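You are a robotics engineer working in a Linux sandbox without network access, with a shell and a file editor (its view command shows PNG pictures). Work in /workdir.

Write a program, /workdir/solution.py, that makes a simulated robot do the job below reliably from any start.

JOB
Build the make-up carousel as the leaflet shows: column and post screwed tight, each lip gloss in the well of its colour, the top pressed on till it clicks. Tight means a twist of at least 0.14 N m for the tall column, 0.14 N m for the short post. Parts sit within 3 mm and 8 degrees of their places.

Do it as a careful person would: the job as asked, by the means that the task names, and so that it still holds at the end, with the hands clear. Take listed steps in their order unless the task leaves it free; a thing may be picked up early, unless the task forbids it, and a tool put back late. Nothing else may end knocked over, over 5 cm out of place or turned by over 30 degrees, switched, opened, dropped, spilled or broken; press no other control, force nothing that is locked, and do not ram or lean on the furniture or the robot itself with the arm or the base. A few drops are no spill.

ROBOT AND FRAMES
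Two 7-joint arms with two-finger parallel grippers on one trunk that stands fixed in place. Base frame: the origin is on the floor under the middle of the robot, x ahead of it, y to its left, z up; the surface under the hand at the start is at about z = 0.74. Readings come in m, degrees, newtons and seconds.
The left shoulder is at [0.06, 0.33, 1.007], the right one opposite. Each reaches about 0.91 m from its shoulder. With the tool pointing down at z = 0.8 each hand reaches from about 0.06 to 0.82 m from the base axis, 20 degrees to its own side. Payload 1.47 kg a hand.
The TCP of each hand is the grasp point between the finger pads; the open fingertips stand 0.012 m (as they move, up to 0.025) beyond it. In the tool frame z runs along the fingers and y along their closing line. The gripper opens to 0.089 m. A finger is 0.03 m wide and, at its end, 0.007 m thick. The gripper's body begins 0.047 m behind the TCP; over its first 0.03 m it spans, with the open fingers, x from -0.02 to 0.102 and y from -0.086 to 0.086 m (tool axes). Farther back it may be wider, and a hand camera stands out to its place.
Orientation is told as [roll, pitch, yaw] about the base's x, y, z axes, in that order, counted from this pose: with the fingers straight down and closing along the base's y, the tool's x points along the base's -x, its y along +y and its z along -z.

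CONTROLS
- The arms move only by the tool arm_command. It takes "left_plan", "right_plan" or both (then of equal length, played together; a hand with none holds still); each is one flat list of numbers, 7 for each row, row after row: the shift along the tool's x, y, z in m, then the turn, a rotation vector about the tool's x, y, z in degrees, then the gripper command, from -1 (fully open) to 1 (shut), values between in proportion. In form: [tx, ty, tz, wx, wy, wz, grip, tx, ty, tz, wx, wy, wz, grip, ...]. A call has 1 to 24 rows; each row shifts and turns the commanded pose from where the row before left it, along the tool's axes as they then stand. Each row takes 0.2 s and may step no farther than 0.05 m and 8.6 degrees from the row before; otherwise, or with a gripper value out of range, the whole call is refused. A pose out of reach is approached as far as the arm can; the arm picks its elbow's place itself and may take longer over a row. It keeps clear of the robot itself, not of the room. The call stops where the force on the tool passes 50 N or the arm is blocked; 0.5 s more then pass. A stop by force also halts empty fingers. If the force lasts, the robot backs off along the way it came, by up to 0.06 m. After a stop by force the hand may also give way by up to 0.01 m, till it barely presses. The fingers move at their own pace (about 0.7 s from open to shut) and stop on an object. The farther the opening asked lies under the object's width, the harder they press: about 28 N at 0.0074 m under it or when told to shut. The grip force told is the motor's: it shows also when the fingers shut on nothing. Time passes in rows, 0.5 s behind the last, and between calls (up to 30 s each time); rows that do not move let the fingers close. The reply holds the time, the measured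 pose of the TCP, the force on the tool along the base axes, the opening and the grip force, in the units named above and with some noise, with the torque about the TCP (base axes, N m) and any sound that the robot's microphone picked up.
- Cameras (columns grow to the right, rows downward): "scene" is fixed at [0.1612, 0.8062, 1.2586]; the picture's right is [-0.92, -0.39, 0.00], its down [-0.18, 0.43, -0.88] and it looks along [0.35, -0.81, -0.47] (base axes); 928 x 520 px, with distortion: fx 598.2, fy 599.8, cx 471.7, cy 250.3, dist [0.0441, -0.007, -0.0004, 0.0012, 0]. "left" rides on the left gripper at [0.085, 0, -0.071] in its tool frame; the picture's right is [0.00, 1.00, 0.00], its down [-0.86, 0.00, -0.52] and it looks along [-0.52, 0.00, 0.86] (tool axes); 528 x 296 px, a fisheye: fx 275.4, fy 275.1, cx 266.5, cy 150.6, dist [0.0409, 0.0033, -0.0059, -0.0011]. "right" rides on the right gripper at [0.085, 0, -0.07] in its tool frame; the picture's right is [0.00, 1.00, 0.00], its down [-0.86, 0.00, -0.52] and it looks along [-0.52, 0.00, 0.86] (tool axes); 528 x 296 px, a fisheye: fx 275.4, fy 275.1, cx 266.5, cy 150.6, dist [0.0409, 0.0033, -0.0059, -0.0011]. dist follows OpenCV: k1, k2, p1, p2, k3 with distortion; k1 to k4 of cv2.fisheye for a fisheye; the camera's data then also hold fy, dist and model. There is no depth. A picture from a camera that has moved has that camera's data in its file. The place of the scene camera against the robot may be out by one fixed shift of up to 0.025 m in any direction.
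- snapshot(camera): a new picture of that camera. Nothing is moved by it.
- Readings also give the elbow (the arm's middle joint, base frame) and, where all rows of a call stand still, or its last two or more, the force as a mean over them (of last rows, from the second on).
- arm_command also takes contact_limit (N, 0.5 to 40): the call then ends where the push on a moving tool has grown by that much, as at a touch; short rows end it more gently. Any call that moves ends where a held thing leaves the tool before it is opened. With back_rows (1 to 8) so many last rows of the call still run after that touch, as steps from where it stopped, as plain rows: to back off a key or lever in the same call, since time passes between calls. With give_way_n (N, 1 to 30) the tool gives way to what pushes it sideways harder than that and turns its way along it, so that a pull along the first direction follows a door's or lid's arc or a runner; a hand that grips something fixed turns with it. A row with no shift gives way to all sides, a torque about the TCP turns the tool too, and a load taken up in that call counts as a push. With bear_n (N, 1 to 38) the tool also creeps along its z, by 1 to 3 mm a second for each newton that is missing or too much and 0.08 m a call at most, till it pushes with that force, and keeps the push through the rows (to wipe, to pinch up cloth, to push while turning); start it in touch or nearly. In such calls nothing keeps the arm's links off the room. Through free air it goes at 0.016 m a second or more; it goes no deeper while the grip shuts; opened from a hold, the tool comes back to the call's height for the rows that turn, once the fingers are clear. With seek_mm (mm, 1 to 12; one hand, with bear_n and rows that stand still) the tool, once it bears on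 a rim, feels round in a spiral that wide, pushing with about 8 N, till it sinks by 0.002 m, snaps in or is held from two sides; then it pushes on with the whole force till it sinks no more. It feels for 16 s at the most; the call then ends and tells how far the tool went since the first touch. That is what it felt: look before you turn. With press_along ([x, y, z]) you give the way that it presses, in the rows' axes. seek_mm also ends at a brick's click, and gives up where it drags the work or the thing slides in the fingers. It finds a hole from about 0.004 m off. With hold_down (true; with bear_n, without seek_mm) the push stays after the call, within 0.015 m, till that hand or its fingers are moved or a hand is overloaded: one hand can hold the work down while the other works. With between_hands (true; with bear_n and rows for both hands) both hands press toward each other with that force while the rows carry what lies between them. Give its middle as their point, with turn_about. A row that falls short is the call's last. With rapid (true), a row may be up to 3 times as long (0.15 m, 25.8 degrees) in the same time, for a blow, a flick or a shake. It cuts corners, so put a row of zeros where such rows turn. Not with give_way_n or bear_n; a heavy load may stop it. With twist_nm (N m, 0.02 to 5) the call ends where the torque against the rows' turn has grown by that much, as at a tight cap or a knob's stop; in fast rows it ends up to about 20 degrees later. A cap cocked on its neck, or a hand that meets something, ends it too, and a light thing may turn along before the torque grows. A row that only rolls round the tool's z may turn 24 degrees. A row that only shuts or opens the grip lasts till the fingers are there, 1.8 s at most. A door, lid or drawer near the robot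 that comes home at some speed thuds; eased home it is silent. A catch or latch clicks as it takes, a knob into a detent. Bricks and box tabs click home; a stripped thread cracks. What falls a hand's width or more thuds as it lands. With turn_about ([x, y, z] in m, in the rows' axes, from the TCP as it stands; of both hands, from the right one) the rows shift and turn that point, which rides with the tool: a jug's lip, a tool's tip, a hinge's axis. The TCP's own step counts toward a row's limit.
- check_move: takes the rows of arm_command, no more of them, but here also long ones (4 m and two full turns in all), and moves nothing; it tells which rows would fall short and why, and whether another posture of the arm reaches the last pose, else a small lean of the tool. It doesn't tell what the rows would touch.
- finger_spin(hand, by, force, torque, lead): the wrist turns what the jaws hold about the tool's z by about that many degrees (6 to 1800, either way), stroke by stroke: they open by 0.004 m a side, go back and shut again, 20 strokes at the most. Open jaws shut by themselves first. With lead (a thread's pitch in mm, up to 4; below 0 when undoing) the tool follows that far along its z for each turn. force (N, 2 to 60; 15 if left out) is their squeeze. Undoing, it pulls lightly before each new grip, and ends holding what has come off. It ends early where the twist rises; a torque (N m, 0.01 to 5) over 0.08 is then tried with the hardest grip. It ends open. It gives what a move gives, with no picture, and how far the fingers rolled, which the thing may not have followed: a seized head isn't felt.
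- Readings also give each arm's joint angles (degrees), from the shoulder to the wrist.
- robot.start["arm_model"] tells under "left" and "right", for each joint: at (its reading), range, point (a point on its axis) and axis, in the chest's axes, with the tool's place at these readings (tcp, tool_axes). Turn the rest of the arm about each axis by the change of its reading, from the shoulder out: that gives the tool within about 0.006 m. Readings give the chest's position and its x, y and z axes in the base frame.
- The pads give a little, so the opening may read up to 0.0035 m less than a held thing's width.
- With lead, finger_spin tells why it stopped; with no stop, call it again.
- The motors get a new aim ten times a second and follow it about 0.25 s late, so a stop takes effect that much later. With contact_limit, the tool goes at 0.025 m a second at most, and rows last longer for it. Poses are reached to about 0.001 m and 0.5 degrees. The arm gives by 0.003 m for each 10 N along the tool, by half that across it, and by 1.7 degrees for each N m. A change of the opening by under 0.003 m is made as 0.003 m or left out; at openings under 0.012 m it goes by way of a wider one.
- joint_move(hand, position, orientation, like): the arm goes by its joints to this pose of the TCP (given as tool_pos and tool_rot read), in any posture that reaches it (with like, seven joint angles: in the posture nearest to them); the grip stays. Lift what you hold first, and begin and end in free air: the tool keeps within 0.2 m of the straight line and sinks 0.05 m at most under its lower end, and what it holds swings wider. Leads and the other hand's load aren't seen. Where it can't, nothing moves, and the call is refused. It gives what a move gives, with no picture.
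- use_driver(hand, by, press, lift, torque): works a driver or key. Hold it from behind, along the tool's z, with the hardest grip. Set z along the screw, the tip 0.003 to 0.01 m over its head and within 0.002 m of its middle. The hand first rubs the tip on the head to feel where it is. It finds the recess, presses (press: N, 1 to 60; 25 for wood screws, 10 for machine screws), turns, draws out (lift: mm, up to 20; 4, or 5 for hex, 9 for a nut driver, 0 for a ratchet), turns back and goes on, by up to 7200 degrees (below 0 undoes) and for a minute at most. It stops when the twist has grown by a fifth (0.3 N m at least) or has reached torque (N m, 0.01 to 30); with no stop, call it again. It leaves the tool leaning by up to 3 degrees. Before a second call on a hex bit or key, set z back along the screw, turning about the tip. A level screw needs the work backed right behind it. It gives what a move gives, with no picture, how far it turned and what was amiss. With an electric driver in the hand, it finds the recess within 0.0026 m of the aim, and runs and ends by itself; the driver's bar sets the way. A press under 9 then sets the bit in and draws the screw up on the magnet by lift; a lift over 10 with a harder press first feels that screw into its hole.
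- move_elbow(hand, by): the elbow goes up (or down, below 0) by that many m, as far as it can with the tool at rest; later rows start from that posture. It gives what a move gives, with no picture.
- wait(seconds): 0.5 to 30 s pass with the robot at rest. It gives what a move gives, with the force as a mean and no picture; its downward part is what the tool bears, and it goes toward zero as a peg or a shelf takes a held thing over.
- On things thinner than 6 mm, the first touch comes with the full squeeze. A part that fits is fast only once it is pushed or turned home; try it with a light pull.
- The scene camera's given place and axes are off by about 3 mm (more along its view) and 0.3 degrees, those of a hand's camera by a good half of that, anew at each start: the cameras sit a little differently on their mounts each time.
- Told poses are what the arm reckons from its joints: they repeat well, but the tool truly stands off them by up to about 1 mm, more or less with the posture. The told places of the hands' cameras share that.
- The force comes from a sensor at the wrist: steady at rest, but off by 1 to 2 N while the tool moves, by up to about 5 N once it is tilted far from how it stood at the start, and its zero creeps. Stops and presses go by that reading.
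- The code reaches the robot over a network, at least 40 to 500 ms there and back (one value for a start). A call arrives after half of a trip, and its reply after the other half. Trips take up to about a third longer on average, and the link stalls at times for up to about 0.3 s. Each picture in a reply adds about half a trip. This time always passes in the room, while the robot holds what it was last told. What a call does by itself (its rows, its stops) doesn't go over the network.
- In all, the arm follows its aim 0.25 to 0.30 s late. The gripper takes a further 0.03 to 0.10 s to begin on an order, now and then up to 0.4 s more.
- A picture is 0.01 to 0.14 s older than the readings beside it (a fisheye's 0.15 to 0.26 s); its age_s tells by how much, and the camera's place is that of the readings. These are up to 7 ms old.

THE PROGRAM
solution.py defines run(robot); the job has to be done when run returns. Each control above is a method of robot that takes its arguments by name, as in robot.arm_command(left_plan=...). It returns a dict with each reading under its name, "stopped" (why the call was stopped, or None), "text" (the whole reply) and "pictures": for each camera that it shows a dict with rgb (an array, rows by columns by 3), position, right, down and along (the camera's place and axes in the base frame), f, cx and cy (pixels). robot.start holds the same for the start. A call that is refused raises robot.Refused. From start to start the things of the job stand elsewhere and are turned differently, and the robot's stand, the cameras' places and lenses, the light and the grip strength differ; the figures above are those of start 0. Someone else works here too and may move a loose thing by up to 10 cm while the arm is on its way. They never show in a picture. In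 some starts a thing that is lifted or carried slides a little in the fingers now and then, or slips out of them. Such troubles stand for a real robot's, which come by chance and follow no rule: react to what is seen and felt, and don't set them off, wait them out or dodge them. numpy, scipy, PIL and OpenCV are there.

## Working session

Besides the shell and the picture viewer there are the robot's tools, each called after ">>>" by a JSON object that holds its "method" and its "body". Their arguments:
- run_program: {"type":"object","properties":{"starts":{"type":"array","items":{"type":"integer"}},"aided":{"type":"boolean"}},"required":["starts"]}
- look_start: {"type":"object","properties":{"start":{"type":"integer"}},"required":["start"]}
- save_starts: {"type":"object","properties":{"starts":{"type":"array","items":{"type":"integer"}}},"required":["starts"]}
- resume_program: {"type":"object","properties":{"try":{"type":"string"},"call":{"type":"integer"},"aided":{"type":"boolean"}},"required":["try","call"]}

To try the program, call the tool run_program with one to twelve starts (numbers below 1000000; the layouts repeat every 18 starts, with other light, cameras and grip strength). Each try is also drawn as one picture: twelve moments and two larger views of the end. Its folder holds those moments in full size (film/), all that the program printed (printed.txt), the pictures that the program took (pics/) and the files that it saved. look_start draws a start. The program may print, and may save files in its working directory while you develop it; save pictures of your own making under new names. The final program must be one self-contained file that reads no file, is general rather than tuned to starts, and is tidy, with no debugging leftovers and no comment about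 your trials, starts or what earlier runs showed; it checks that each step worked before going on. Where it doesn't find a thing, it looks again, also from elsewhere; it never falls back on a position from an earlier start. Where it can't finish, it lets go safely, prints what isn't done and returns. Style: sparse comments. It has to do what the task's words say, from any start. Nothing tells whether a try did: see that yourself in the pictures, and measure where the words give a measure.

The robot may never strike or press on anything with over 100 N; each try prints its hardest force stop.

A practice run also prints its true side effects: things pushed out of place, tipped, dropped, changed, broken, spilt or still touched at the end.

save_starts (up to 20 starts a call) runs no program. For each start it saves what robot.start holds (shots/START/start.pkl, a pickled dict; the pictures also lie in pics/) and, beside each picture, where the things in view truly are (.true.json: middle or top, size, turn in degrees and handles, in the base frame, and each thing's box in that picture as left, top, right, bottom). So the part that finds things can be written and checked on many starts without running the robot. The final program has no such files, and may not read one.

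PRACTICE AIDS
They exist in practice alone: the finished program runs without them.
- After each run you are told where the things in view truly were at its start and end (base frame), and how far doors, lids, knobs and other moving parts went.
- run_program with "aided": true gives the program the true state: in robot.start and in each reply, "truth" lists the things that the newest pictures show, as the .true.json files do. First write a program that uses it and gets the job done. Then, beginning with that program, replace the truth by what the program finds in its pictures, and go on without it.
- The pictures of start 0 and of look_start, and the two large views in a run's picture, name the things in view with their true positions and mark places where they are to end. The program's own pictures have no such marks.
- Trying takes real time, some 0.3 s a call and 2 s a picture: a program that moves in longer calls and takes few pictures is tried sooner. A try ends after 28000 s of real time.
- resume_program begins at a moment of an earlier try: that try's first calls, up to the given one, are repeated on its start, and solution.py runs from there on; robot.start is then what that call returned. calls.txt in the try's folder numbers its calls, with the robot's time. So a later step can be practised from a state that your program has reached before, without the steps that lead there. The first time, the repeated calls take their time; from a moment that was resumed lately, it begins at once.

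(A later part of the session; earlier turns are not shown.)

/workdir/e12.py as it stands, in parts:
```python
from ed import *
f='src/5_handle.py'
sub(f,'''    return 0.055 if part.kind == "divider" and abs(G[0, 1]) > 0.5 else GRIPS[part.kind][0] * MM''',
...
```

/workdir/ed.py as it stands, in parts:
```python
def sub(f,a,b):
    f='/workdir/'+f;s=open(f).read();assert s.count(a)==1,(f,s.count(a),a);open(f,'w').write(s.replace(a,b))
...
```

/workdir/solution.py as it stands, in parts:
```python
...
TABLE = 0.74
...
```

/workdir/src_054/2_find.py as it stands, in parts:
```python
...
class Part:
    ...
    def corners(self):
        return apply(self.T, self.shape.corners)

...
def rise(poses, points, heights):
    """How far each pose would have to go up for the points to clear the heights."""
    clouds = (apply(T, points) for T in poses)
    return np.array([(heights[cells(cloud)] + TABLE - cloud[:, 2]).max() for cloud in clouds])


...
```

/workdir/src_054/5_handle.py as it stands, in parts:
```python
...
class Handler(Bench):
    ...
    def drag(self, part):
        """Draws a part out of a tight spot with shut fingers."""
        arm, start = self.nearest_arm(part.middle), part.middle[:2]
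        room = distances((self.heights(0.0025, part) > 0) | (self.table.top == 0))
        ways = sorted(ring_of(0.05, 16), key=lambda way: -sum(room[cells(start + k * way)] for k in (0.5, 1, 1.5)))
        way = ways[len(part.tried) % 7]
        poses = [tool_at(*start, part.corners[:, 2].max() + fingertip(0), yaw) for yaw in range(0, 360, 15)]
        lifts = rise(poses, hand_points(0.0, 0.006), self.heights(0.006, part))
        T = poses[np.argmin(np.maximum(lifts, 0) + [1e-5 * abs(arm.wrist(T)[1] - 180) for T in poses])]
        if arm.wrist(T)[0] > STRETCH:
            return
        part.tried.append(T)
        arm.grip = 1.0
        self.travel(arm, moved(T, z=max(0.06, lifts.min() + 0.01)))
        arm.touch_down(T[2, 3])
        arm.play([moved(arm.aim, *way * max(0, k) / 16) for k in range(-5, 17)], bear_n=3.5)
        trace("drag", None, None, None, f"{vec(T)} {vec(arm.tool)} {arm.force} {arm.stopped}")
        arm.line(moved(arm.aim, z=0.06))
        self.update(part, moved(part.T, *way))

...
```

```bash
cd /workdir && cat src/2_find.py
```

```text
# ---------------------------------------------------------------- finding things on the table

CELL = 0.0025
ORIGIN = np.array([0.22, -0.80])
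GRID = ORIGIN + CELL * np.stack(np.meshgrid(np.arange(320), np.arange(640), indexing="ij"), -1)
BARE = np.zeros(GRID.shape[:2], np.float32)
DECKS = ("large deck", "small deck")
PEG_H, RACK_H = 0.008, 0.006
# The least score at which a part counts as seen.
SURE = {"large deck": 0.22, "small deck": 0.25, "foot": 0.3, "ring": 0.35, "column": 0.33, "post": 0.42, "top": 0.45,
        "pot": 0.35, "divider": 0.42, **dict.fromkeys(GLOSSES, 0.3)}


class Part:
    def __init__(self, kind, T, score=1.0):
        self.kind, self.T, self.score, self.shape = kind, T, score, SHAPES[kind]
        self.on = self.wells = None
        self.slides, self.tried = 0, []

    @property
    def middle(self):
        return apply(self.T, [0, 0, self.shape.height / 2])

    @property
    def sure(self):
        return self.score > SURE[self.kind]

    @property
    def upright(self):
        return self.T[2, 2] > 0.8

    @property
    def corners(self):
        return apply(self.T, self.shape.corners)

    def __str__(self):
        return f"{self.kind} lip gloss" if self.kind in GLOSSES else self.kind


def cells(xy):
    index = np.round((np.asarray(xy)[..., :2] - ORIGIN) / CELL).astype(int)
    return np.clip(index[..., 0], 0, GRID.shape[0] - 1), np.clip(index[..., 1], 0, GRID.shape[1] - 1)


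def disc(radius):
    n = int(np.ceil(radius / CELL))
    return (np.hypot(*np.mgrid[-n:n + 1, -n:n + 1]) * CELL <= radius + 1e-9).astype(np.uint8)


def footprint(points):
    hull = cv2.convexHull(np.round((points[:, 1::-1] - ORIGIN[::-1]) / CELL * 8).astype(np.int32))
    return cv2.fillConvexPoly(np.zeros(GRID.shape[:2], np.uint8), hull, 1, shift=3)


def distances(mask):
    """How far each cell is from the mask."""
    return ndimage.distance_transform_edt(mask == 0) * CELL


def cheapest(cost):
    return GRID[np.unravel_index(cost.argmin(), cost.shape)]


def rise(poses, points, heights):
    """How far each pose would have to go up for the points to clear the heights."""
    clouds = (apply(T, points) for T in poses)
    return np.array([(heights[cells(cloud)] + TABLE - cloud[:, 2]).max() for cloud in clouds])


def sharpness(view, points):
    sight = view.camera[:3, 3] - points
    return np.maximum(sight[..., 2], 0) / norm(sight) ** 3


def plan_views(views, images, height):
    """Pictures laid out on a level plane, each with the weight of its cells."""
    for view, image in zip(views, images):
        if view.cache.get("plan", [None])[0] != height:
            points = np.dstack([GRID, np.full(GRID.shape[:2], TABLE + height)])
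            view.cache["plan"] = height, np.float32(view.project(points)), np.float32(sharpness(view, points))
        _, uv, weight = view.cache["plan"]
        yield view.sample(image, uv), view.sample(view.clear, uv) * weight


def blend(views, images, height):
    layers = list(plan_views(views, images, height))
    return sum(image * weight for image, weight in layers) / (sum(weight for _, weight in layers) + 0.5)


def vote(views, colour, height):
    return blend(views, [view.mask(colour) for view in views], height)


def peaks(score, spacing, least, most):
    found, score = [], score.copy()
    while len(found) < most and score.max() > least:
        found.append(cheapest(-score))
        score[norm(GRID - found[-1]) < spacing] = -np.inf
    return found


def band(image, r0, r1):
    kernel = disc(r1).astype(np.float32)
    if r0:
        kernel -= np.pad(disc(r0), (len(kernel) - len(disc(r0))) // 2)
    return cv2.filter2D(np.float32(image), -1, kernel / kernel.sum())


def circles(views, r, height):
    """How well the edges in the pictures follow a circle round each cell."""
    total, count = 0, 0.5
    for image, weight in plan_views(views, [view.shade() for view in views], height):
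        slope, weight = np.tensordot([1, 1j], np.gradient(image), 1), cv2.erode(weight, disc(CELL))
        total, count = total + weight * slope ** 2 / (abs(slope) ** 2 + 0.001), count + weight
    n = int(r / CELL) + 4
    way = np.tensordot([1, 1j], np.mgrid[-n:n + 1, -n:n + 1], 1) * CELL
    rim = np.exp(-((abs(way) - r) / CELL) ** 2)
    kernel = np.exp(2j * np.angle(way)) * rim / rim.sum()
    return sum(cv2.filter2D(np.float32(f(total / count)), -1, np.float32(f(kernel))) for f in (np.real, np.imag))


def best_views(views, point, count=3):
    point = np.array(point)
    around = point + np.c_[ring_of(0.025, 8), np.zeros(8)]
    merit = [sharpness(view, point) * view.sample(view.clear, view.project(around)).mean() ** 2 for view in views]
    return [views[i] for i in np.argsort(merit)[::-1][:count] if merit[i] > 0.25 * max(merit)]


def candidates(kind, views, level=0.0):
    """Places where the colours or edges suggest a part of this kind, so high over the table."""
    if kind == "ring":
        grey = [view.shade() for view in views]
        lines = [np.minimum(abs(image - cv2.GaussianBlur(image, (0, 0), 2.5)), 0.08) / 0.08 for image in grey]
        lines, bare = blend(views, lines, level + 0.008), vote(views, "table", level + 0.008)
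        plain = (band(bare, 0.02, 0.03) > 0.6) & (band(bare, 0, 0.017) > 0.2) | (level > 0)
        return peaks(plain * (np.minimum(band(lines, 0, 0.011), band(lines, 0.011, 0.017)) - band(lines, 0.022, 0.03)),
                     0.02, 0.05, 14)
    if kind == "foot" or kind in DECKS:
        return peaks(circles(views, SHAPES[kind].radius - MM, level + SHAPES[kind].solids[0][-1, 2]), 0.04, 0.25, 4)
    colour, r = SHAPES[kind].hulls[0][1], min(SHAPES[kind].radius, 0.02)
    return peaks(band(vote(views, colour, level + 0.015), 0, r), 0.03, 0.15, 14 if colour in ("pink", "brass") else 6)


def postures(kind, fallen):
    """Resting poses about the part's middle, with the turns to try."""
    shape = SHAPES[kind]
    turns = range(0, shape.period, 10) if kind in GLOSSES + ("divider",) else (0,)
    if kind in ("column", "divider"):
        yield pose(z=PEG_H if kind == "column" else RACK_H), turns
    if fallen or kind not in ("column", "post"):
        yield pose(), turns
    if kind == "post" or (fallen and kind in ("column", "pot", "divider") + GLOSSES):
        rest = pose(0, shape.height / 2, shape.corners[:, 1].max(), roll=90)
        yield rest, range(0, 360, 10)


def well_colours(T, views):
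    """The small deck's pose with the red well on its x axis, and the wells' colours counted round from there."""
    angles = np.arange(0, 360, 3)
    walls = [np.c_[placed(np.vstack([box_of(11, 11), ring_of(11, 4)]), WELL_R, a), np.full(8, 16)] * MM for a in angles]
    walls = apply(T, np.array(walls))
    votes = {colour: sum(view.sample(view.mask(colour), view.project(walls)).mean(1) for view in views)
             for colour in GLOSSES}
    _, first, order = max((sum(votes[colour][(i + 30 * k) % 120] for k, colour in enumerate(order)), i, order)
                          for order in itertools.permutations(GLOSSES) if order[0] == "red" for i in range(120))
    return turned(T, angles[first]), order


def mouth(T, views):
    """Above zero where the upper end of a pot's pose looks open, below where it looks shut."""
    total = 0
    for view in views:
        if between(T[:3, 2], view.camera[:3, 3] - apply(T, UP * 0.046)) < 70:
            rim, inside = (view.project(apply(T, np.c_[ring_of(r, 24), np.full(24, 46)] * MM)) for r in (18.5, 12))
            contrast = abs(view.sample(view.shade(), rim) - view.sample(view.shade(), inside))
            total += (np.minimum(contrast, 0.35) - 0.15) @ (view.sample(view.clear, rim) * view.sample(view.clear, inside))
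    return total


def examine(kind, T, yaws, views, span=0.015, wells=None):
    """Fits one kind of part near a pose and scores the match."""
    part = Part(kind, T)
    centre, sigma = pose(*part.middle[:2], TABLE), (5, 5, 0, 0, 0, 10 if part.shape.period or not part.upright else 0)
    trials = [centre @ pose(yaw=yaw) @ inv(centre) @ T for yaw in yaws]
    if kind == "divider" and part.upright and len(yaws) == 1:
        trials = [T @ pose(roll=lean) for lean in range(-6, 7, 2)]
        sigma = (5, 5, 0, 1.5, 0, 2)
    step, most = (0.003, 1) if len(yaws) > 1 else (0.001, 6) if part.shape.hulls else (0.0015, 1)
    trials = [match for trial in trials for match in sweep(part.shape, trial, views, span, step)[:most]]
    if len(trials) > 1:
        trials = [fit(part.shape, trial, views, sigma, frame=trial if part.upright else None, reaches=(3, 2))
                  for trial in trials]
        trials = [max(trials, key=lambda trial: trial[1] * painted(part.shape, trial[0], views))[0]]
    T = trials[0]
    if kind == "small deck":
        T, part.wells = (T, wells) if wells else well_colours(T, views)
        part.shape = small_deck(part.wells)
    if kind in DECKS:
        T = sweep(part.shape, T, views, 0.0015, 0.0015, np.arange(-45, 45, 1.5))[0]
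    part.T, part.score = fit(part.shape, T, views, sigma, frame=T if part.upright else None)
    if part.shape.hulls:
        part.score = np.sqrt(part.score * painted(part.shape, part.T, views))
    return part


def detect(kind, views, known, fallen=False):
    """Parts of this kind that aren't among the known ones, the likeliest first."""
    taken = np.zeros(GRID.shape[:2], np.uint8)
    for part in known:
        taken |= footprint(part.corners)
    found = []
    for x, y in candidates(kind, views):
        near = best_views(views, (x, y, TABLE + 0.02))
        if near and not taken[cells((x, y))]:
            found += [examine(kind, pose(x, y, TABLE) @ rest, yaws, near) for rest, yaws in postures(kind, fallen)]
    distinct = []
    for part in sorted(found, key=lambda part: -part.score):
        if not taken[cells(part.middle)] and all(norm((part.middle - other.middle)[:2]) > 0.03 for other in distinct):
            distinct.append(part)
    return distinct


def tumbled(shape, views, table):
    """Rough poses, at any height and tilt, in which a shape best covers its colours in the views."""
    random, count, middle = np.random.default_rng(0), 400, UP * shape.height / 2
    edges = random.choice(shape.edges[shape.edges[:, 13] >= 0], 60, replace=False)
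    marks, colours = 0.93 * (edges[:, :3] - middle), np.array(list(CHANNELS))[edges[:, 12].astype(int)]
    glows = [{colour: (cv2.GaussianBlur(view.mask(colour), (0, 0), 1.2) - 0.5) * view.clear for colour in colours}
             for view in views]

    def merit(turn, place):
        points = marks @ turn.as_matrix().transpose(0, 2, 1) + place[:, None]
        total = np.zeros(count)
        for view, glow in zip(views, glows):
            uv = view.project(points)
            spread = uv - uv.mean(1, keepdims=True)
            area = np.sqrt(abs(np.linalg.det(spread.transpose(0, 2, 1) @ spread)))
            total += area * sum(view.sample(glow[colour], uv[:, colours == colour]).sum(1) for colour in glow)
        return np.where(points[..., 2].min(1) > TABLE - 0.002, total, -np.inf)

    levels, coarse = TABLE + np.arange(0.004, 0.17, 0.006), GRID[::2, ::2]
    planes = (np.dstack([coarse, np.full(coarse.shape[:2], z)]) for z in levels)
    votes = ndimage.uniform_filter([sum(view.sample(glow[shape.hulls[0][1]], view.project(plane))
                                        for view, glow in zip(views, glows)) for plane in planes], 3)
    most, level = (np.kron(image, np.ones((2, 2))) for image in (votes.max(0), levels[votes.argmax(0)]))
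    for xy in peaks(most * table.top * (table.fixed < 0.03), 0.04, 0.25, 3):
        turn = Rotation.random(count, random)
        place = np.r_[xy, level[cells(xy)]] + random.normal(0, 0.012, (count, 3))
        score = merit(turn, place)
        for size in 0.96 ** np.arange(70):
            new_turn = Rotation.from_rotvec(random.normal(0, 0.4 * size, (count, 3))) * turn
            new_place = place + random.normal(0, 0.007 * size, (count, 3))
            score = np.r_[score, merit(new_turn, new_place)]
            keep = np.arange(count) + count * (score[count:] > score[:count])
            keep = keep[np.argsort(-score[keep])]
            keep[-count // 20:] = keep[:count // 20]
            turn, place, score = Rotation.concatenate([turn, new_turn])[keep], np.r_[place, new_place][keep], score[keep]
        for k in range(0, count // 2, count // 16):
            T = twist(np.r_[place[k], turn[k].as_rotvec()]) @ pose(*-middle)
            yield from (T, T @ pose(z=2 * shape.hulls[0][0][:, 2].mean(), roll=180))


def perched(kind, views):
    """Rough poses of a pale, flat part that rests on something."""
    for level in (0.006, 0.014, 0.025, 0.045):
        for x, y in candidates(kind, views, level)[:8 if kind == "ring" else 2]:
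            T = examine(kind, pose(x, y, TABLE + level), (0,), best_views(views, (x, y, TABLE + level)) or views).T
            yield from (T @ pose(roll=roll, pitch=pitch) for roll, pitch in [(0, 0), *ring_of(12, 6)])


def detect_askew(kind, views, known, table, heights):
    """The best match for a part that has come to rest on or against something, if there is one."""
    shape, found = SHAPES[kind], []
    if kind in ("ring", "foot") + DECKS:
        views = [view.without([part for part in known if part.kind == kind]) for view in views]
        rough = perched(kind, views)
    else:
        views = [view.without(known, colour=shape.hulls[0][1]) for view in views]
        rough = tumbled(shape, views, table)
    for T in rough:
        part = Part(kind, T)
        near = best_views(views, part.middle)
        if len(near) > 1:
            if kind == "small deck":
                T, part.wells = well_colours(T, near)
                part.shape = small_deck(part.wells)
            part.T, share = fit(part.shape, T, near, (6, 6, 8, 10, 10, 10), pose(*part.middle), (8, 5, 3, 2, 1.5, 1.5))
            part.score = (np.sqrt(share * painted(part.shape, part.T, near)) if part.shape.hulls else share) - 0.05
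            if part.corners[:, 2].min() > TABLE - 0.003 and rise([part.T], shape.points, heights)[0] > -0.008:
                found.append(part)
    return sorted(found, key=lambda part: -part.score)[:1]


def rack_guess(views):
    """Rough poses of the four dividers, which stand side by side."""
    teal = np.min([vote(views, "teal", height) for height in (0.03, 0.04)], 0)
    labels, count = ndimage.label(cv2.morphologyEx(np.uint8(teal > 0.4), cv2.MORPH_CLOSE, disc(0.02)))
    if not count:
        return []
    points = GRID[labels == np.bincount(labels.ravel())[1:].argmax() + 1]
    rack = Shape()
    for k in range(4):
        rack.solid(box_of(27.5, 1.5) + [0, 36 * k - 54], 0, 44, "teal")
    axis = np.linalg.svd(points - points.mean(0), full_matrices=False)[2][0]
    T = pose(*points.mean(0), TABLE + RACK_H, yaw=bearing(axis) + 90)
    near = best_views(views, T[:3, 3], 4)
    T = fit(rack, sweep(rack, T, near, 0.03, 0.003, range(-20, 21, 2))[0], near, (3, 3, 0, 0, 0, 3))[0]
    return [Part("divider", T @ pose(y=(36 * k - 54) * MM), painted(rack, T, near)) for k in range(4)]


class Table:
    """The table's extent and the height of whatever stands on it besides the parts."""

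    def __init__(self, views, parts):
        layers = list(plan_views(views, [view.mask("table") for view in views], 0.0))
        best = np.max([weight for _, weight in layers], 0)
        bare = np.max([mask * (weight > 0.3 * best) for mask, weight in layers], 0) > 0.6
        mostly = vote(views, "table", 0.0) > 0.6
        labels, _ = ndimage.label(cv2.morphologyEx(np.uint8(mostly), cv2.MORPH_OPEN, disc(0.015)))
        self.top = footprint(np.vstack([GRID[labels == np.bincount(labels.ravel())[1:].argmax() + 1],
                                        *(part.corners[:, :2] for part in parts)]))
        fixed = np.uint8(~bare) * self.top
        for part in parts:
            if part.kind not in ("divider", "column"):
                fixed *= 1 - cv2.dilate(footprint(part.corners), disc(0.012))
        fixed = cv2.morphologyEx(cv2.morphologyEx(fixed, cv2.MORPH_OPEN, disc(0.005)), cv2.MORPH_CLOSE, disc(0.01))
        labels, count = ndimage.label(fixed)
        low, tall = np.zeros_like(fixed), np.zeros_like(fixed)
        for blob in (footprint(GRID[labels == k + 1]) for k in range(count) if (labels == k + 1).sum() > 240):
            holder = any(blob[cells(part.middle)] for part in parts if part.kind in ("divider", "column"))
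            (low if holder else tall)[blob > 0] = 1
        tall[int(GRID.shape[0] * 0.9):] = 1
        self.fixed = np.float32(np.maximum(0.022 * low, tall * np.clip(1.7 * distances(1 - tall) - 0.02, 0.022, 0.25)))

    def heights(self, parts):
        heights = self.fixed.copy()
        for part in parts:
            for corners in part.shape.solids:
                corners = apply(part.T, corners)
                heights = np.maximum(heights, footprint(corners) * np.float32(corners[:, 2].max() - TABLE))
        return heights
```

```bash
cd /workdir && cat src/3_arm.py src/6_job.py
```

```text
# ---------------------------------------------------------------- the arms

class Trouble(Exception):
    """Something went wrong that a new attempt may mend."""


def tool_at(x, y, z, yaw, lean=0.0):
    """A tool pose; lean tips the wrist toward the camera's side."""
    return pose(x, y, z, pitch=-lean, yaw=yaw) @ pose(pitch=180)


def tilt_of(T):
    """The level rotation vector that takes straight down to the tool's axis."""
    axis = np.cross(-UP, T[:3, 2])
    return axis / (norm(axis) + 1e-12) * np.radians(between(-UP, T[:3, 2]))


def difference(a, b):
    """The shift and the rotation vector from pose a to pose b, in the base frame."""
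    return np.r_[b[:3, 3] - a[:3, 3], Rotation.from_matrix(b[:3, :3] @ a[:3, :3].T).as_rotvec()]


def apart(a, b):
    return norm(difference(a, b) * [1, 1, 1, .05, .05, .05])


def nearest(poses, T):
    return int(np.argmin([apart(other, T) for other in poses]))


def changed(T, change):
    out = twist(change) @ pose(*-T[:3, 3]) @ T
    return moved(out, *T[:3, 3])


def jaws(opening):
    return float(np.clip((0.0448 - opening) / 0.0455, -1, 1))


class Arm:
    def __init__(self, robot, name):
        self.robot, self.name, self.side = robot, name, 1 if name == "left" else -1
        self.shoulder = np.array([0.06, 0.33 * self.side, 1.007])
        self.grip, self.width = -1.0, 0.0
        self.held = self.hold = None
        self.note(robot.start)
        self.aim, self.eye = self.tool, Eye(robot.start["pictures"][name], self.tool)

    def note(self, reply):
        read = lambda key: np.array(reply[f"{self.name}_{key}"])
        self.tool = pose(*read("tool_pos"), *read("tool_rot")) @ pose(pitch=180)
        self.opening, self.force, self.joints = float(read("opening")), read("wrist_force"), read("joint angles")
        self.reply = reply
        self.stopped = reply.get("stopped") or ("out of reach" if "out of reach" in reply["text"] else None)

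    @property
    def gripping(self):
        return self.opening > self.width - 0.002

    def loss(self):
        self.width = np.inf
        return Trouble(f"the {self.held} slipped out of the fingers")

    def outline(self):
        """Points all over the hand and its load."""
        if self.held:
            return np.vstack([hand_points(round(self.opening, 3), 0.015), apply(self.hold, self.held.shape.points)])
        return np.vstack([hand_points(round(self.opening, 3), 0.015), hand_points(0.089, 0.015)])

    def wrist(self, T):
        """For a pose: the arm's stretch, the last joint's turn from its stop, and roughly the wrist's bend."""
        back = apply(inv(T), self.shoulder) + [0, 0, 0.2467]
        line = np.array([-back[2], norm(back[:2]) - 0.076])
        forearm = np.arccos(np.clip((line @ line + 0.35 ** 2 - 0.297 ** 2) / (0.7 * norm(line)), -1, 1))
        return norm(line), self.side * bearing(back) % 360, bearing(line) - np.degrees(forearm)

    def spin(self, T):
        """The tool's turn about the vertical, unwrapped to lie within the last joint's range."""
        yaw = bearing(-Rotation.from_rotvec(-tilt_of(T)).apply(T[:3, 0]))
        rough = bearing(T[:3, 3] - self.shoulder) + self.side * self.wrist(T)[1]
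        return rough + wrap(yaw - rough)

    def rolled(self, T):
        """Two poses turned about the tool's axis, in which the camera looks from other sides."""
        return [T @ pose(yaw=-self.side * turn) for turn in (75, -75, 150, -150) if 20 < self.wrist(T)[1] + turn < 340][:2]

    def rows(self, poses):
        rows = []
        for a, b in zip([self.aim] + poses, poses):
            step = inv(a) @ b
            rows += [*step[:3, 3], *Rotation.from_matrix(step[:3, :3]).as_rotvec(degrees=True), self.grip]
        return {f"{self.name}_plan": [float(value) for value in rows]}

    def play(self, poses, rest=0, **options):
        """Goes through the poses, one a row, and tells whether it got to the last."""
        poses = list(poses) or [self.aim]
        poses += poses[-1:] * rest
        for chunk in np.array_split(np.arange(len(poses)), -(-len(poses) // 24)):
            chunk = [poses[i] for i in chunk]
            self.note(self.robot.arm_command(**self.rows(chunk), **options))
            if self.stopped and "on the row's line" in self.stopped:
                way = [changed(a, difference(a, b) * k / 20) for a, b in zip([self.aim] + chunk, chunk) for k in range(21)]
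                self.aim = way[nearest(way, self.tool)]
            else:
                self.aim = self.tool if self.stopped or "bear_n" in options else chunk[-1]
            if self.held and (not self.gripping or "left the tool" in self.reply["text"]):
                trace("slip", None, None, None, f"{self.opening} {self.width} {self.stopped} {vec(self.tool)}")
                raise self.loss()
            if self.stopped:
                return False
        return True

    def line(self, goal, step=0.02, **options):
        change = difference(self.aim, goal)
        count = int(max(norm(change[:3]) / step, np.degrees(norm(change[3:])) / 6)) + 1
        return self.play([changed(self.aim, change * (k + 1) / count) for k in range(count)], **options)

    def swing(self, goal):
        """Goes by the joints into the posture with the elbow up and the shoulder leaning forward."""
        angles = Rotation.from_matrix(goal[:3, :3] @ DOWN).as_euler("xyz", degrees=True)
        like = [-bearing(goal[:3, 3] - self.shoulder) - 15 * self.side, 20, 15 * self.side, 100, 0, 70,
                self.wrist(goal)[1] - 180]
        try:
            self.note(self.robot.joint_move(hand=self.name, position=goal[:3, 3].tolist(), orientation=angles.tolist(),
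                                            like=[float(angle) for angle in like]))
            self.aim = self.tool if self.stopped else goal
        except self.robot.Refused:
            pass

    def settle(self, goal, within=0.0004):
        """Brings the held part's base to its place for this pose, making up for the joints' sticking."""
        self.line(goal, 0.005)
        for _ in range(5):
            miss = (goal @ self.hold - self.tool @ self.hold)[:3, 3]
            if norm(miss[:2]) < within and abs(miss[2]) < 0.0015:
                break
            aim = moved(self.aim, *0.7 * miss)
            self.play([moved(aim, z=0.003), aim])

    def lower(self, z, step, limit):
        """Goes straight down till the TCP is at z, and tells whether it got there without a touch."""
        return self.line(moved(self.aim, z=z - self.tool[2, 3]), step, contact_limit=limit)

    def touch_down(self, z):
        """Goes down to a light touch, which is due with the TCP at about z."""
        self.lower(z + 0.007, 0.003, 6)
        self.lower(z - 0.03, 0.001, 3)

    def set_opening(self, opening):
        self.grip = jaws(opening) if opening else 1.0
        self.play([])

    def look(self):
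        picture = self.robot.snapshot(camera=self.name)["pictures"][self.name]
        view = View(picture, self.eye, self.opening)
        self.tool = view.tool
        return view


# ---------------------------------------------------------------- the job

# The leaflet's steps: a part, what it goes on, and in mm the height of its seat there and how far
# over the seat it first meets something and its close fit begins.
STEPS = (("ring", "foot", 16, 50, 37), ("large deck", "foot", 25, 41, 28.5), ("column", "large deck", 29.4, 12, 12),
         *[("divider", "large deck", 3.6, 14, 10)] * 4, *[("pot", "large deck", 3.6, 8, 8)] * 4,
         ("ring", "column", 66, 50, 37), ("small deck", "column", 75, 41, 28), ("post", "small deck", 29, 12, 12),
         *[(colour, "small deck", 3.6, 13, 13) for colour in GLOSSES], ("top", "post", 56, 7.5, 7.5))
SEARCH = [(0, 0), (0, 0), *ring_of(1.3, 6), *ring_of(2.6, 12)]
# How far each kind has to be from the carousel's axis, and the trouble of moving it away.
CLEARANCES = {"large deck": (0.085, 4), "small deck": (0.11, 2), "pot": (0.11, 1), "column": (0.11, 50),
              "divider": (0.11, 50), **dict.fromkeys(("ring", "post", "top") + GLOSSES, (0.12, 1))}
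TWIST, PITCH, PRESS, HOVER = 0.22, 1.25, 40, 0.03


class Job(Handler):
    def choose_site(self):
        """A place for the carousel that both arms reach and that takes the least clearing."""
        reach = np.max([norm(GRID - arm.shoulder[:2]) for arm in self.arms], 0)
        cost = np.interp(reach, (0.6, 0.618, 0.625, 0.66, 0.67), (0, 0.5, 5, 7, 50)) + norm(GRID - self.one("foot").middle[:2])
        inland = distances(1 - self.table.top)
        cost += 50 * (inland < 0.09) + 8 * np.maximum(0, 0.15 - inland) + 50 * (distances(self.table.fixed) < 0.11)
        for part in self.every(*CLEARANCES):
            gap, trouble = CLEARANCES[part.kind]
            spare = distances(footprint(part.corners)) - gap
            cost += np.where(spare < 0.004, trouble, 0.3 * np.maximum(0, 1 - spare / 0.02))
        self.site = cheapest(cost)
        trace("site", None, None, None, f"{self.site * 1e3} {cost.min():.1f}")

    def clear_site(self):
        for part in self.every(*CLEARANCES):
            if part.on is None and distances(footprint(part.corners))[cells(self.site)] < CLEARANCES[part.kind][0] - 0.006:
                self.shift(part)

    def place_foot(self, foot):
        self.choose_site()
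        self.clear_site()
        if norm(foot.middle[:2] - self.site) > 0.005:
            place = pose(*self.site, TABLE)
            arm = self.fetch(foot, [place], 16)
            self.set_down(arm, self.best_place(arm, [place @ turn for turn in turns(foot)]))
            self.sight(foot, self.look_from(arm, arm.aim))

    def arrange(self):
        """Sees to it that the carousel stands within reach and with room round it."""
        foot = self.one("foot")
        if any(part.on for part in self.parts):
            self.site = foot.middle[:2]
        elif self.site is None or norm(foot.middle[:2] - self.site) > 0.01:
            self.place_foot(foot)
        self.clear_site()

    def seats(self, kind, base, height):
        """The free seats for this kind of part, in the frame of the part that it goes on."""
        radius, yaws = 0, (0,)
        if kind in GLOSSES:
            radius, yaws = WELL_R, (90 * base.wells.index(kind),)
        elif kind in ("divider", "pot"):
            radius, yaws = (SLOT_R, range(0, 360, 90)) if kind == "divider" else (SEAT_R, range(45, 360, 90))
        seats = [pose(yaw=yaw) @ pose(radius * MM, 0, height * MM) for yaw in yaws]
        return [seat for seat in seats
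                if all(norm((base.T @ seat - other.T)[:3, 3]) > 0.015 for other in self.every(kind) if other.on is base)]

    def enter(self, arm, goal, lead, entry):
        """Lowers the held part till it has entered its close fit, feeling about for it if need be."""
        home = goal[2, 3]
        arm.line(moved(goal, z=arm.aim[2, 3] - home), 0.005)
        if not arm.lower(home + lead + 0.007, 0.003, 6):
            trace("early", None, None, None, f"{dif(goal, arm.tool)} {arm.force}")
            return False
        if lead > entry + 0.005:
            arm.settle(moved(goal, z=lead + 0.007), 0.001)
            if not arm.lower(home + entry + 0.006, 0.002, 4):
                trace("lead", None, None, None, f"{dif(goal, arm.tool)}")
                return False
        too_high = 0
        for x, y in SEARCH:
            arm.settle(moved(goal, x * MM, y * MM, entry + 0.006))
            arm.lower(home + entry - 0.005, 0.0007, 4)
            trace("try", None, None, None, f"{x:.1f} {y:.1f} at{(inv(goal) @ arm.tool)[:2, 3] * 1e3} z{dif(goal, arm.tool)[2]:.1f} F{arm.force} {'HIT' if arm.stopped else ''}")
            if arm.tool[2, 3] < home + entry - 0.0035:
                return True
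            too_high += arm.tool[2, 3] > home + entry + 0.004
            if too_high > 2:
                break
        return False

    def lower_home(self, arm, home):
        arm.lower(home - (0.03 if arm.held.kind == "divider" else 0.007), 0.0015, 6)
        trace("home", None, None, None, f"{1e3 * (arm.tool[2, 3] - home):.1f} F{arm.force} {'HIT' if arm.stopped else ''}")
        return bool(arm.stopped) and arm.tool[2, 3] < home + 0.0045

    def spin(self, arm, by, **options):
        arm.note(self.robot.finger_spin(hand=arm.name, by=by, force=30, lead=np.sign(by) * PITCH, **options))
        arm.aim, arm.grip = arm.tool, jaws(arm.opening)
        trace("spin", None, None, None, f"{1e3 * arm.tool[2, 3]:.1f} {arm.reply['text'][arm.reply['text'].find('fingers rolled'):]!r}")
        if re.search(r"(on|hold) nothing", arm.reply["text"]):
            raise arm.loss()
        return abs(float(re.search(r"fingers rolled: (\S+)", arm.reply["text"])[1]))

    def screw_home(self, arm, home):
        """Screws the part in till it is tight, and out again if it gets tight too early or never."""
        arm.lower(home - 0.002, 0.0007, 4)
        trace("thread", None, None, None, f"{1e3 * (arm.tool[2, 3] - home):.1f} F{arm.force} {'HIT' if arm.stopped else ''}")
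        turn = 0
        while turn < 2400:
            turn += max(90, self.spin(arm, 900, torque=TWIST))
            if "torque asked for" in arm.reply["text"]:
                if turn > 1100:
                    return True
                break
        self.spin(arm, -min(turn + 180, 1800))
        arm.set_opening(0)
        return False

    def press_home(self, arm, home):
        """Presses harder and harder till a click is heard."""
        while arm.aim[2, 3] > home - 0.035:
            arm.line(moved(arm.aim, z=-0.002), 0.0007)
            trace("press", None, None, None, f"{1e3 * (arm.tool[2, 3] - home):.1f} F{arm.force} {arm.stopped} {arm.reply.get('heard')}")
            if "snap" in arm.reply["text"] or "click" in arm.reply["text"]:
                arm.line(moved(arm.aim, z=0.0003 * max(0, arm.force[2] - 3)), 0.001)
                return True
            if arm.force[2] > PRESS or arm.stopped:
                break
        return False

    def install(self, kind, onto, height, lead, entry):
        self.arrange()
        base, lead, entry = self.one(onto), lead * MM, entry * MM
        seats, lean = self.seats(kind, base, height), 24 if kind in GLOSSES + ("pot", "divider") else 0
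        loose = sorted((part for part in self.every(kind) if part.on is None), key=lambda part: norm(part.middle[:2] - self.site))
        part = min(loose if kind == "ring" else loose[::-1], key=lambda part: part.upright)
        arm = self.fetch(part, [base.T @ seat for seat in seats], lean)
        seat = inv(base.T) @ self.best_place(arm, [base.T @ seat @ turn for seat in seats for turn in turns(part)])
        above = moved(base.T @ seat @ inv(arm.hold), z=lead + HOVER)
        if kind in DECKS:
            aside = [above @ pose(-0.02, side * (part.shape.radius + 0.06)) for side in (1, -1)]
            self.hover(arm, min(aside, key=lambda T: arm.wrist(T)[0]))
        else:
            self.travel(arm, above)
        self.sight(base, self.check_hold(arm))
        goal = base.T @ seat @ inv(arm.hold)
        if kind in DECKS:
            self.travel(arm, moved(goal, z=lead + HOVER))
        else:
            arm.line(moved(arm.aim, z=max(0, goal[2, 3] + lead + 0.012 - arm.aim[2, 3])), 0.005)
        drive_home = {"column": self.screw_home, "post": self.screw_home, "top": self.press_home}.get(kind, self.lower_home)
        if not (self.enter(arm, goal, lead, entry) and drive_home(arm, goal[2, 3])):
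            arm.line(moved(arm.aim, z=goal[2, 3] + lead + 0.015 - arm.aim[2, 3]), 0.002, contact_limit=7)
            raise Trouble(f"the {part} didn't go home")
        self.release(arm, base.T @ seat)
        part.on = base
        if drive_home == self.lower_home:
            self.confirm(part, arm)

    def seated(self, part, view):
        """Whether the view shows a mounted part in its seat, which may have turned with its deck."""
        seen, places = self.measure(part, view.without([part.on], colour=part.kind)), [part.middle]
        if part.on.kind in DECKS and (base := self.measure(part.on, view)):
            places.append(apply(base.T @ inv(part.on.T), part.middle))
        trace("confirm", None, None, None, f"{part} {seen and 1e3 * norm(seen.middle - places)}")
        return bool(seen) and norm(seen.middle - places).min() < 0.0045

    def confirm(self, part, arm):
        """Makes sure that a part that only rests in its seat is seen there from two sides."""
        first, agreed = arm.aim @ pose(y=0.025 * (part.kind == "divider")), 0
        close_ups = (self.look_from(arm, T) for T in (first, *arm.rolled(first)))
        for view in itertools.chain(close_ups, self.look_around(part.middle)):
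            agreed += self.seated(part, view)
            if agreed == 2:
                return
        part.on = None
        raise self.doubt(part)

    def recover(self):
        """Empties the hands and finds whatever has gone astray."""
        for arm in self.arms:
            part = arm.held
            if part and arm.gripping:
                self.update(part, arm.tool @ arm.hold)
                self.put_away(arm)
            elif part:
                arm.held, part.T = None, pose(*(arm.tool @ arm.hold)[:2, 3], TABLE)
                self.doubted.append(part)
        while self.doubted:
            self.search(self.doubted[-1])
            self.doubted.pop()

    def persist(self, action, *args):
        for attempts_left in reversed(range(14)):
            try:
                self.recover()
                return action(*args)
            except (Trouble, self.robot.Refused) as trouble:
                if not attempts_left:
                    raise
                print(f"Trying again: {trouble}.")
                halt(self)

    def prepare(self):
        missing = self.survey()
        if missing:
            raise Trouble(f"not found: {', '.join(missing)}")
        for arm, kind in zip(self.arms[::-1], DECKS[::-1]):
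            self.persist(self.calibrate, arm, self.one(kind))

    def pending(self):
        """The steps that are still to do."""
        mounted = [(part.kind, part.on.kind) for part in self.parts if part.on]
        return [step for k, step in enumerate(STEPS) if STEPS[:k + 1].count(step) > mounted.count(step[:2])]

    def advance(self):
        for step in self.pending()[:1]:
            self.install(*step)

    def build(self):
        while self.pending():
            self.persist(self.advance)
            save(self, len(STEPS) - len(self.pending()))

    def finish(self):
        """Lets go of everything and takes the hands away."""
        for arm in self.arms:
            with contextlib.suppress(Trouble, self.robot.Refused):
                if arm.held and arm.gripping:
                    self.put_away(arm)
            with contextlib.suppress(Trouble, self.robot.Refused):
                arm.held = None
                arm.set_opening(0.089)
                self.drive(arm, self.parking(arm))


def run(robot):
    job = Job(robot)
    try:
        job.prepare()
        job.build()
        print("The carousel is built.")
    except (Trouble, robot.Refused) as trouble:
        print(f"Stopped, as {trouble}. Not fitted: {', '.join(step[0] for step in job.pending())}.")
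    job.finish()
```

```bash
cd /workdir && cat > e13.py <<'EOF'
from ed import *
sub('src/5_handle.py', "for k in range(-5, 17)], bear_n=3.5)", "for k in range(-5, 17)], bear_n=3.5, contact_limit=10)")
sub('src/2_find.py', """            if part.corners[:, 2].min() > TABLE - 0.003 and rise([part.T], shape.points, heights)[0] > -0.008:
                found.append(part)
""", """            resting = part.corners[:, 2].min() > TABLE - 0.003 and rise([part.T], shape.points, heights)[0] > -0.008
            if resting and (kind != "ring" or part.score > 0.7):
                found.append(part)
""")
EOF
python3 e13.py && cat multi.py && python3 multi.py "049_start116:trouble92:b.persist(b.advance); print('OK', len(b.pending()))" && tail -20 solution.py; grep -n "spot" runs/054_start120/trace.txt | cut -c1-260 | head -30
```

```text
"""multi.py 'RUN:STATE:code' ... : dev build that resumes from whichever saved state matches"""
import sys,subprocess
rows=[]
for a in sys.argv[1:]:
    run,state,code=a.split(':',2)
    n=[l.split()[3] for l in open(f'/workdir/runs/{run}/trace.txt') if l.startswith(f'SAVED {state} +')][-1]
    rows.append((run,state,int(n),code)); print(run,state,'call',n)
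open('/workdir/x.py','w').write(f'''
def run(robot):
    for name, state, n, code in {rows!r}:
        arms = pickle.load(open(f'/workdir/runs/{{name}}/state_{{state}}.pkl', 'rb'))['arms']
        if all(norm(a['aim'][:3, 3] - robot.start[h + '_tool_pos']) < .004 for a, h in zip(arms, ('left', 'right'))): break
    else: raise Exception('no state matches')
    b = Job(Spy(robot, n)); HALTS[0] = 9; load(b, f'{{name}}/state_{{state}}.pkl')
    try: exec(code, globals(), dict(b=b))
    except Halt: pass
    except Trouble as t: print('GAVE UP', t)
''')
subprocess.run(['/workdir/build.sh','dev.py','x.py'])
1901 solution.py
049_start116 trouble92 call 337
        return play0(self, poses, rest, **opt)
    def search(self, part):
        search0(self, part); print('DROP found', part, vec(part.T), truth_near(part))
    Arm.play, Job.search = play, search
    b = Job(Spy(robot)); HALTS[0] = halts; MUTE.append('Trying')
    try:
        b.prepare(); save(b, 0); b.build(); b.finish(); print('BUILT')
    except Halt: pass
    except Trouble as t: print('GAVE UP', t)
    print('drops', sum(getattr(p, 'drops', 0) for p in b.parts), 'retries', halts - HALTS[0])

def run(robot):
    for name, state, n, code in [('049_start116', 'trouble92', 337, "b.persist(b.advance); print('OK', len(b.pending()))")]:
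        arms = pickle.load(open(f'/workdir/runs/{name}/state_{state}.pkl', 'rb'))['arms']
        if all(norm(a['aim'][:3, 3] - robot.start[h + '_tool_pos']) < .004 for a, h in zip(arms, ('left', 'right'))): break
    else: raise Exception('no state matches')
    b = Job(Spy(robot, n)); HALTS[0] = 9; load(b, f'{name}/state_{state}.pkl')
    try: exec(code, globals(), dict(b=b))
    except Halt: pass
    except Trouble as t: print('GAVE UP', t)
59:52 spot divider [(0.86, array([565.7, 175.6, 741.5,  90. ,  -0. , -92.1]))]
182:163 spot ring [(0.34, array([462.5, 361.5, 740. ,   0. ,   0. ,   0. ])), (0.55, array([ 848.1, -165.4,  767.4,   -1.5,  -12.7,    0.2]))]
189:167 spot ring [(0.19, array([ 850.9, -237.8,  740. ,   -0. ,    0. ,    0. ])), (0.47, array([821.4,  12.8, 789.6,  14.7,  18.6,   1.6]))]
190:168 spot ring [(0.27, array([595.2, 392.1, 740. ,  -0. ,   0. ,   0. ])), (0.41, array([937.4, 155.5, 742.9, -11.8,  13.1,  -1.2]))]
196:171 spot ring [(0.35, array([594.2, 360.9, 740. ,   0. ,   0. ,  -0. ])), (0.48, array([809.8, 120.9, 780.4,   5.5,  -2. ,  -0.2]))]
197:172 spot ring [(0.27, array([594.6, 392. , 740. ,   0. ,   0. ,   0. ])), (0.42, array([883. , 226.4, 763.6,  -4.5, -14.4,   1.8]))]
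198:173 spot ring [(0.3, array([594.5, 363.4, 740. ,  -0. ,   0. ,   0. ])), (0.55, array([825.5,   8.2, 761.7, -10.6, -28.2,   4. ]))]
204:176 spot ring [(0.37, array([465. , 361.3, 740. ,   0. ,  -0. ,  -0. ])), (0.54, array([ 999.9, -142.3,  744.6,   -0.1,    3.2,   -0.5]))]
205:177 spot ring [(0.28, array([594.9, 392.3, 740. ,  -0. ,   0. ,   0. ])), (0.44, array([931.8, 156.5, 751.4,  -5. ,  -0.2,  -0.7]))]
210:179 spot ring [(0.25, array([591.4, 365.8, 740. ,   0. ,  -0. ,   0. ])), (0.42, array([470.2,  72.7, 792.8,  18.2,  11.6,   4.8]))]
211:180 spot ring [(0.29, array([594.3, 391.9, 740. ,  -0. ,   0. ,   0. ])), (0.42, array([928.1, 158.2, 752.1,   0.3,   8.3,   0. ]))]
217:183 spot ring [(0.37, array([594.6, 390.5, 740. ,  -0. ,  -0. ,   0. ])), (0.29, array([ 613.5, -156.2,  766.8,   11.1,    1.7,    0.5]))]
218:184 spot ring [(0.27, array([ 573.9, -333.9,  740. ,   -0. ,   -0. ,   -0. ])), (0.44, array([921.5, 159.1, 751.1,  -5.7, -12.9,   2.6]))]
223:186 spot ring [(0.32, array([476.6, 372.5, 740. ,  -0. ,  -0. ,   0. ])), (0.45, array([520.6, 117.2, 748.5,  28.4, -15.3,  -5.8]))]
224:187 spot ring [(0.27, array([594.8, 365.9, 740. ,   0. ,   0. ,  -0. ])), (0.5, array([936.6, 154.7, 743. , -10.3,  11.7,  -0.3]))]
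230:190 spot ring [(0.44, array([ 700.4, -209.8,  740. ,    0. ,   -0. ,   -0. ])), (0.45, array([948. ,  60.1, 749.5,   4.7, -10.5,   0.1]))]
231:191 spot ring [(0.31, array([593.2, 391.9, 740. ,   0. ,   0. ,  -0. ])), (0.47, array([936.2, 155.8, 744. , -12.1,  13.2,  -0.8]))]
239:196 spot ring [(0.25, array([ 577.5, -333.4,  740. ,   -0. ,    0. ,   -0. ])), (0.36, array([717.6,  33.7, 781.6, -14.4,  18.3,  -2.1]))]
240:197 spot ring [(0.26, array([ 574.1, -334. ,  740. ,   -0. ,   -0. ,   -0. ])), (0.44, array([889.8, 149.2, 756.9, -15.5,  28.4,  -3.4]))]
241:198 spot ring [(0.34, array([595. , 363.2, 740. ,   0. ,   0. ,  -0. ])), (0.5, array([828.2,   8.8, 786.1,  -3.4,  18.5,  -0.7]))]
247:201 spot ring [(0.35, array([593.6, 359.3, 740. ,  -0. ,   0. ,  -0. ])), (0.66, array([873.6, 188. , 791.4,  11.3,  14.1,   0.5]))]
251:202 spot ring [(0.32, array([595. , 363.6, 740. ,  -0. ,   0. ,   0. ])), (0.4, array([819.5,  17. , 768.9,  -5.6, -24.5,   1.5]))]
252:203 spot ring [(0.28, array([ 573.9, -333.4,  740. ,   -0. ,   -0. ,    0. ])), (0.43, array([812.5, 121.5, 777.8,   1.4,   3.4,  -0.3]))]
253:204 spot ring [(0.33, array([595. , 362.1, 740. ,  -0. ,   0. ,  -0. ])), (0.48, array([807.9, 120.4, 782. ,  -8.1,   1.7,  -1.6]))]
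258:206 spot ring [(0.36, array([486.3, 638.6, 740. ,  -0. ,   0. ,   0. ])), (0.5, array([809.6, 119.7, 780. , -11.3,   1.2,  -0.1]))]
263:208 spot ring [(0.33, array([594.8, 361.6, 740. ,  -0. ,   0. ,  -0. ])), (0.45, array([813.1, 120.9, 779.6,  -9.6,   3.2,  -0.2]))]
264:209 spot ring [(0.29, array([593.5, 391.7, 740. ,   0. ,   0. ,   0. ])), (0.39, array([819.3, 124.1, 778.1,   4.3,   0.4,  -0.1]))]
265:210 spot ring [(0.33, array([594.8, 361.7, 740. ,  -0. ,   0. ,  -0. ])), (0.49, array([811.2, 121.9, 782.4,  -3.7,   3.1,  -0. ]))]
```

>>> {"method": "resume_program", "body": {"try": "049_start116", "call": 337, "aided": true}}

```text
start 116: the program ran to its end; ended at 1200 s after 169 calls; force stops 0; side effects: none; picture: runs/055_start116/film.png
truly, at the start (base frame, m): carousel foot middle [0.546, -0.105, 0.773], turned -77.0 degrees; bearing ring middle [0.405, -0.081, 0.744], turned 84.0 degrees; bearing ring middle [0.704, -0.138, 0.744], turned -86.0 degrees; divider middle [0.428, 0.28, 0.768], turned -90.0 degrees; brush pot middle [0.701, -0.022, 0.763], turned -126.0 degrees; divider middle [0.461, 0.28, 0.768], turned -90.0 degrees; brush pot middle [0.701, -0.203, 0.763], turned -124.0 degrees; divider middle [0.5, 0.28, 0.768], turned -90.0 degrees; brush pot middle [0.433, 0.403, 0.763], turned 105.0 degrees; divider middle [0.536, 0.28, 0.768], turned -90.0 degrees; brush pot middle [0.374, 0.333, 0.763], turned 24.0 degrees; lip gloss middle [0.573, -0.468, 0.771], turned 111.0 degrees; lip gloss middle [0.719, -0.273, 0.771], turned 164.0 degrees; lip gloss middle [0.559, -0.541, 0.771], turned 160.0 degrees; lip gloss middle [0.393, -0.45, 0.771], turned -65.0 degrees; large deck middle [0.484, 0.11,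 0.754], turned -83.0 degrees
truly, at the end (base frame, m): carousel foot middle [0.488, -0.092, 0.773], turned -71.0 degrees; bearing ring middle [0.704, -0.138, 0.744], turned -86.0 degrees; divider middle [0.426, -0.078, 0.791], turned 167.0 degrees; brush pot middle [0.701, -0.022, 0.763], turned -126.0 degrees; divider middle [0.504, -0.031, 0.791], turned 77.0 degrees; brush pot middle [0.701, -0.203, 0.763], turned -124.0 degrees; divider middle [0.54, -0.081, 0.78], turned -140.0 degrees; brush pot middle [0.433, 0.403, 0.763], turned 105.0 degrees; divider middle [0.472, -0.155, 0.791], turned -103.0 degrees; brush pot middle [0.374, 0.333, 0.763], turned 24.0 degrees; lip gloss middle [0.573, -0.468, 0.771], turned 111.0 degrees; lip gloss middle [0.719, -0.273, 0.771], turned 164.0 degrees; lip gloss middle [0.559, -0.541, 0.771], turned 160.0 degrees; lip gloss middle [0.393, -0.45, 0.771], turned -65.0 degrees; large deck middle [0.488, -0.093, 0.779], turned -103.0 degrees; small deck middle [0.568, -0.306, 0.754], turned 20.0 degrees
Trying again: the divider isn't where it should be.
Trying again: the divider isn't where it should be.
Trying again: the divider isn't where it should be.
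Trying again: the divider isn't where it should be.
Trying again: the divider slipped out of the fingers.
Trying again: the divider isn't where it should be.
Trying again: the divider isn't where it should be.
Trying again: the divider isn't where it should be.
Trying again: the divider isn't where it should be.
Trying again: the divider isn't where it should be.
```

```bash
cd /workdir && grep -n "drag\|slip\|took\|nogrip\|nopick\|spot" runs/055_start116/trace.txt | cut -c1-330; cat runs/055_start116/printed.txt | tail -5; grep -n "bear_n" runs/055_start116/log.txt | cut -c1-200 | head
```

```text
1:1 spot divider [(0.53, array([481.8, 271.3, 741.5,  90. ,  -0. ,  97. ])), (0.87, array([478.4, 268.3, 761. ,  90.2,  -3.3,  96.9]))]
3:3 nogrip 0.0433
4:4 nopick False [-1.4 -0.1 -0.2  0.2 -0.1  0.2]
7:5 spot divider [(0.52, array([482.1, 279. , 741.5,  90. ,  -0. ,  96.3])), (0.88, array([478.7, 274.8, 759.7,  89.4,   2.1,  96.1]))]
8:6 drag [500.5 277.2 786.6 180.    0.   -0. ] [500.4 327.2 776.3 180.    0.1   0. ] [-0.3 -0.1 -0.1] None
13:9 spot divider [(0.6, array([524.6, 314.3, 741.5,  90. ,   0. , -88.7])), (0.93, array([479.3, 316.5, 752.3,  89.7,  25.9,  89.6]))]
15:11 nopick True [ 0.6 -0.1  7.7 -0.  -0.3 -0.2]
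20:14 spot divider [(0.6, array([480.7, 313.5, 741.5,  90. ,  -0. ,  91. ])), (0.92, array([479.5, 316.6, 752.3, -89.7, -25.8, -90.5]))]
22:16 nogrip 0.0326
23:17 nopick False [ 0.1 -1.  -0.1 -0.1 -0.4  0.2]
28:20 spot divider [(0.5, array([ 519.3,  302.9,  741.5,   90. ,    0. , -120.5])), (0.93, array([ 519.2,  305.8,  758.6,  102.8,  -19. , -123. ]))]
31:23 took left 0.0548 [-0.4 -0.1 -0.2] [497.9 325.6 772.9 161.    0.2 -31.6]
35:27 took right 0.0544 [ 0.4 -0.3 -0.5] [ 480.   194.8  765.3 -179.8  -52.   -30.9]
38:30 slip 0.0429 0.0544 stopped in row 7 (right hand): the held thing left the tool; the commanded pose is now the measured one [ 554.7 -107.6  841.7  179.9   38.   -81.3]
39:Trying again: the divider slipped out of the fingers.
42:32 spot divider [(0.75, array([542.9, -79.9, 781. , -95.3,   2.7,  55.4]))]
43:33 drag [524.8 -67.5 807.7 180.    0.   30. ] [529.4 -65.2 828.  179.9   0.1  30. ] [ 1.4 -0.7  0.7] stopped in row 10 (right hand): the force on the tool changed by as much as was asked; the commanded pose now lies on the row's line, as far along as the tool got
47:35 spot divider [(0.74, array([ 506.7,  -54.8,  777.1,  -85.2,   -2.1, -125.1]))]
49:37 nogrip 0.0318
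50:38 nopick False [ 0.6 -0.5  1.1  0.1 -0.2 -0.2]
54:40 spot divider [(0.8, array([512.2, -58.6, 777.5,  86.8,   3.7,  53.3]))]
55:41 drag [529.9 -71.6 807.2 180.    0.  180. ] [ 563.2  -71.   803.5 -179.7   -0.3 -179.8] [ 2.3 -0.7  2.4] stopped in row 19 (right hand): the force on the tool changed by as much as was asked; the commanded pose now lies on the row's line, as far along as the tool got
59:43 spot divider [(0.77, array([ 558.2,  -86.3,  780.6,   94.1,   -2. , -128. ]))]
60:44 drag [ 540.8  -72.8  807.  -180.     0.  -135. ] [ 586.7  -92.   803.   179.7   -0.1 -135.1] [-0.2 -0.6  3.4] None
65:47 spot divider [(0.18, array([794.6, -62.9, 740. ,  -0. ,  -0. ,  31.4])), (0.78, array([527.7, -65.6, 777.7,  86.1,   3. ,  45.4]))]
67:49 nogrip 0.0326
68:50 nopick False [-0.7  0.8  0.8  0.3 -0.3  0.4]
Trying again: the divider isn't where it should be.
Trying again: the divider isn't where it should be.
Trying again: the divider isn't where it should be.
Trying again: the divider isn't where it should be.
Trying again: the divider isn't where it should be.
27:364 arm_command {'left_plan': 22, 'bear_n': 3.5, 'contact_limit': 10} 842.6 [0.5004, 0.3272, 0.7763] [0.0, -0.1, -180.0] [-0.3, -0.1, -0.1] [0.02, -0.04, 0.01] 0.0 [-17.3, 15.0, 17.1, 134.9, -8.5, 
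113:450 arm_command {'right_plan': 22, 'bear_n': 3.5, 'contact_limit': 10} 1055.4 [0.5294, -0.0652, 0.828] [0.1, -0.1, -150.0] [1.4, -0.7, 0.7] [0.1, 0.23, 0.0] 0.0 [24.9, 23.0, 4.9, 110.9, -2.8, 46.3
140:477 arm_command {'right_plan': 22, 'bear_n': 3.5, 'contact_limit': 10} 1129.5 [0.5632, -0.071, 0.8035] [-0.3, 0.3, 0.2] [2.3, -0.7, 2.4] [0.11, 0.15, -0.01] 0.0 [11.3, 31.4, 18.1, 103.9, -12.9, 47
152:489 arm_command {'right_plan': 22, 'bear_n': 3.5, 'contact_limit': 10} 1162.8 [0.5867, -0.092, 0.803] [0.3, 0.1, 44.9] [-0.2, -0.6, 3.4] [0.14, 0.26, -0.03] 0.0 [45.2, 34.6, -24.3, 100.6, 18.4, 48
```

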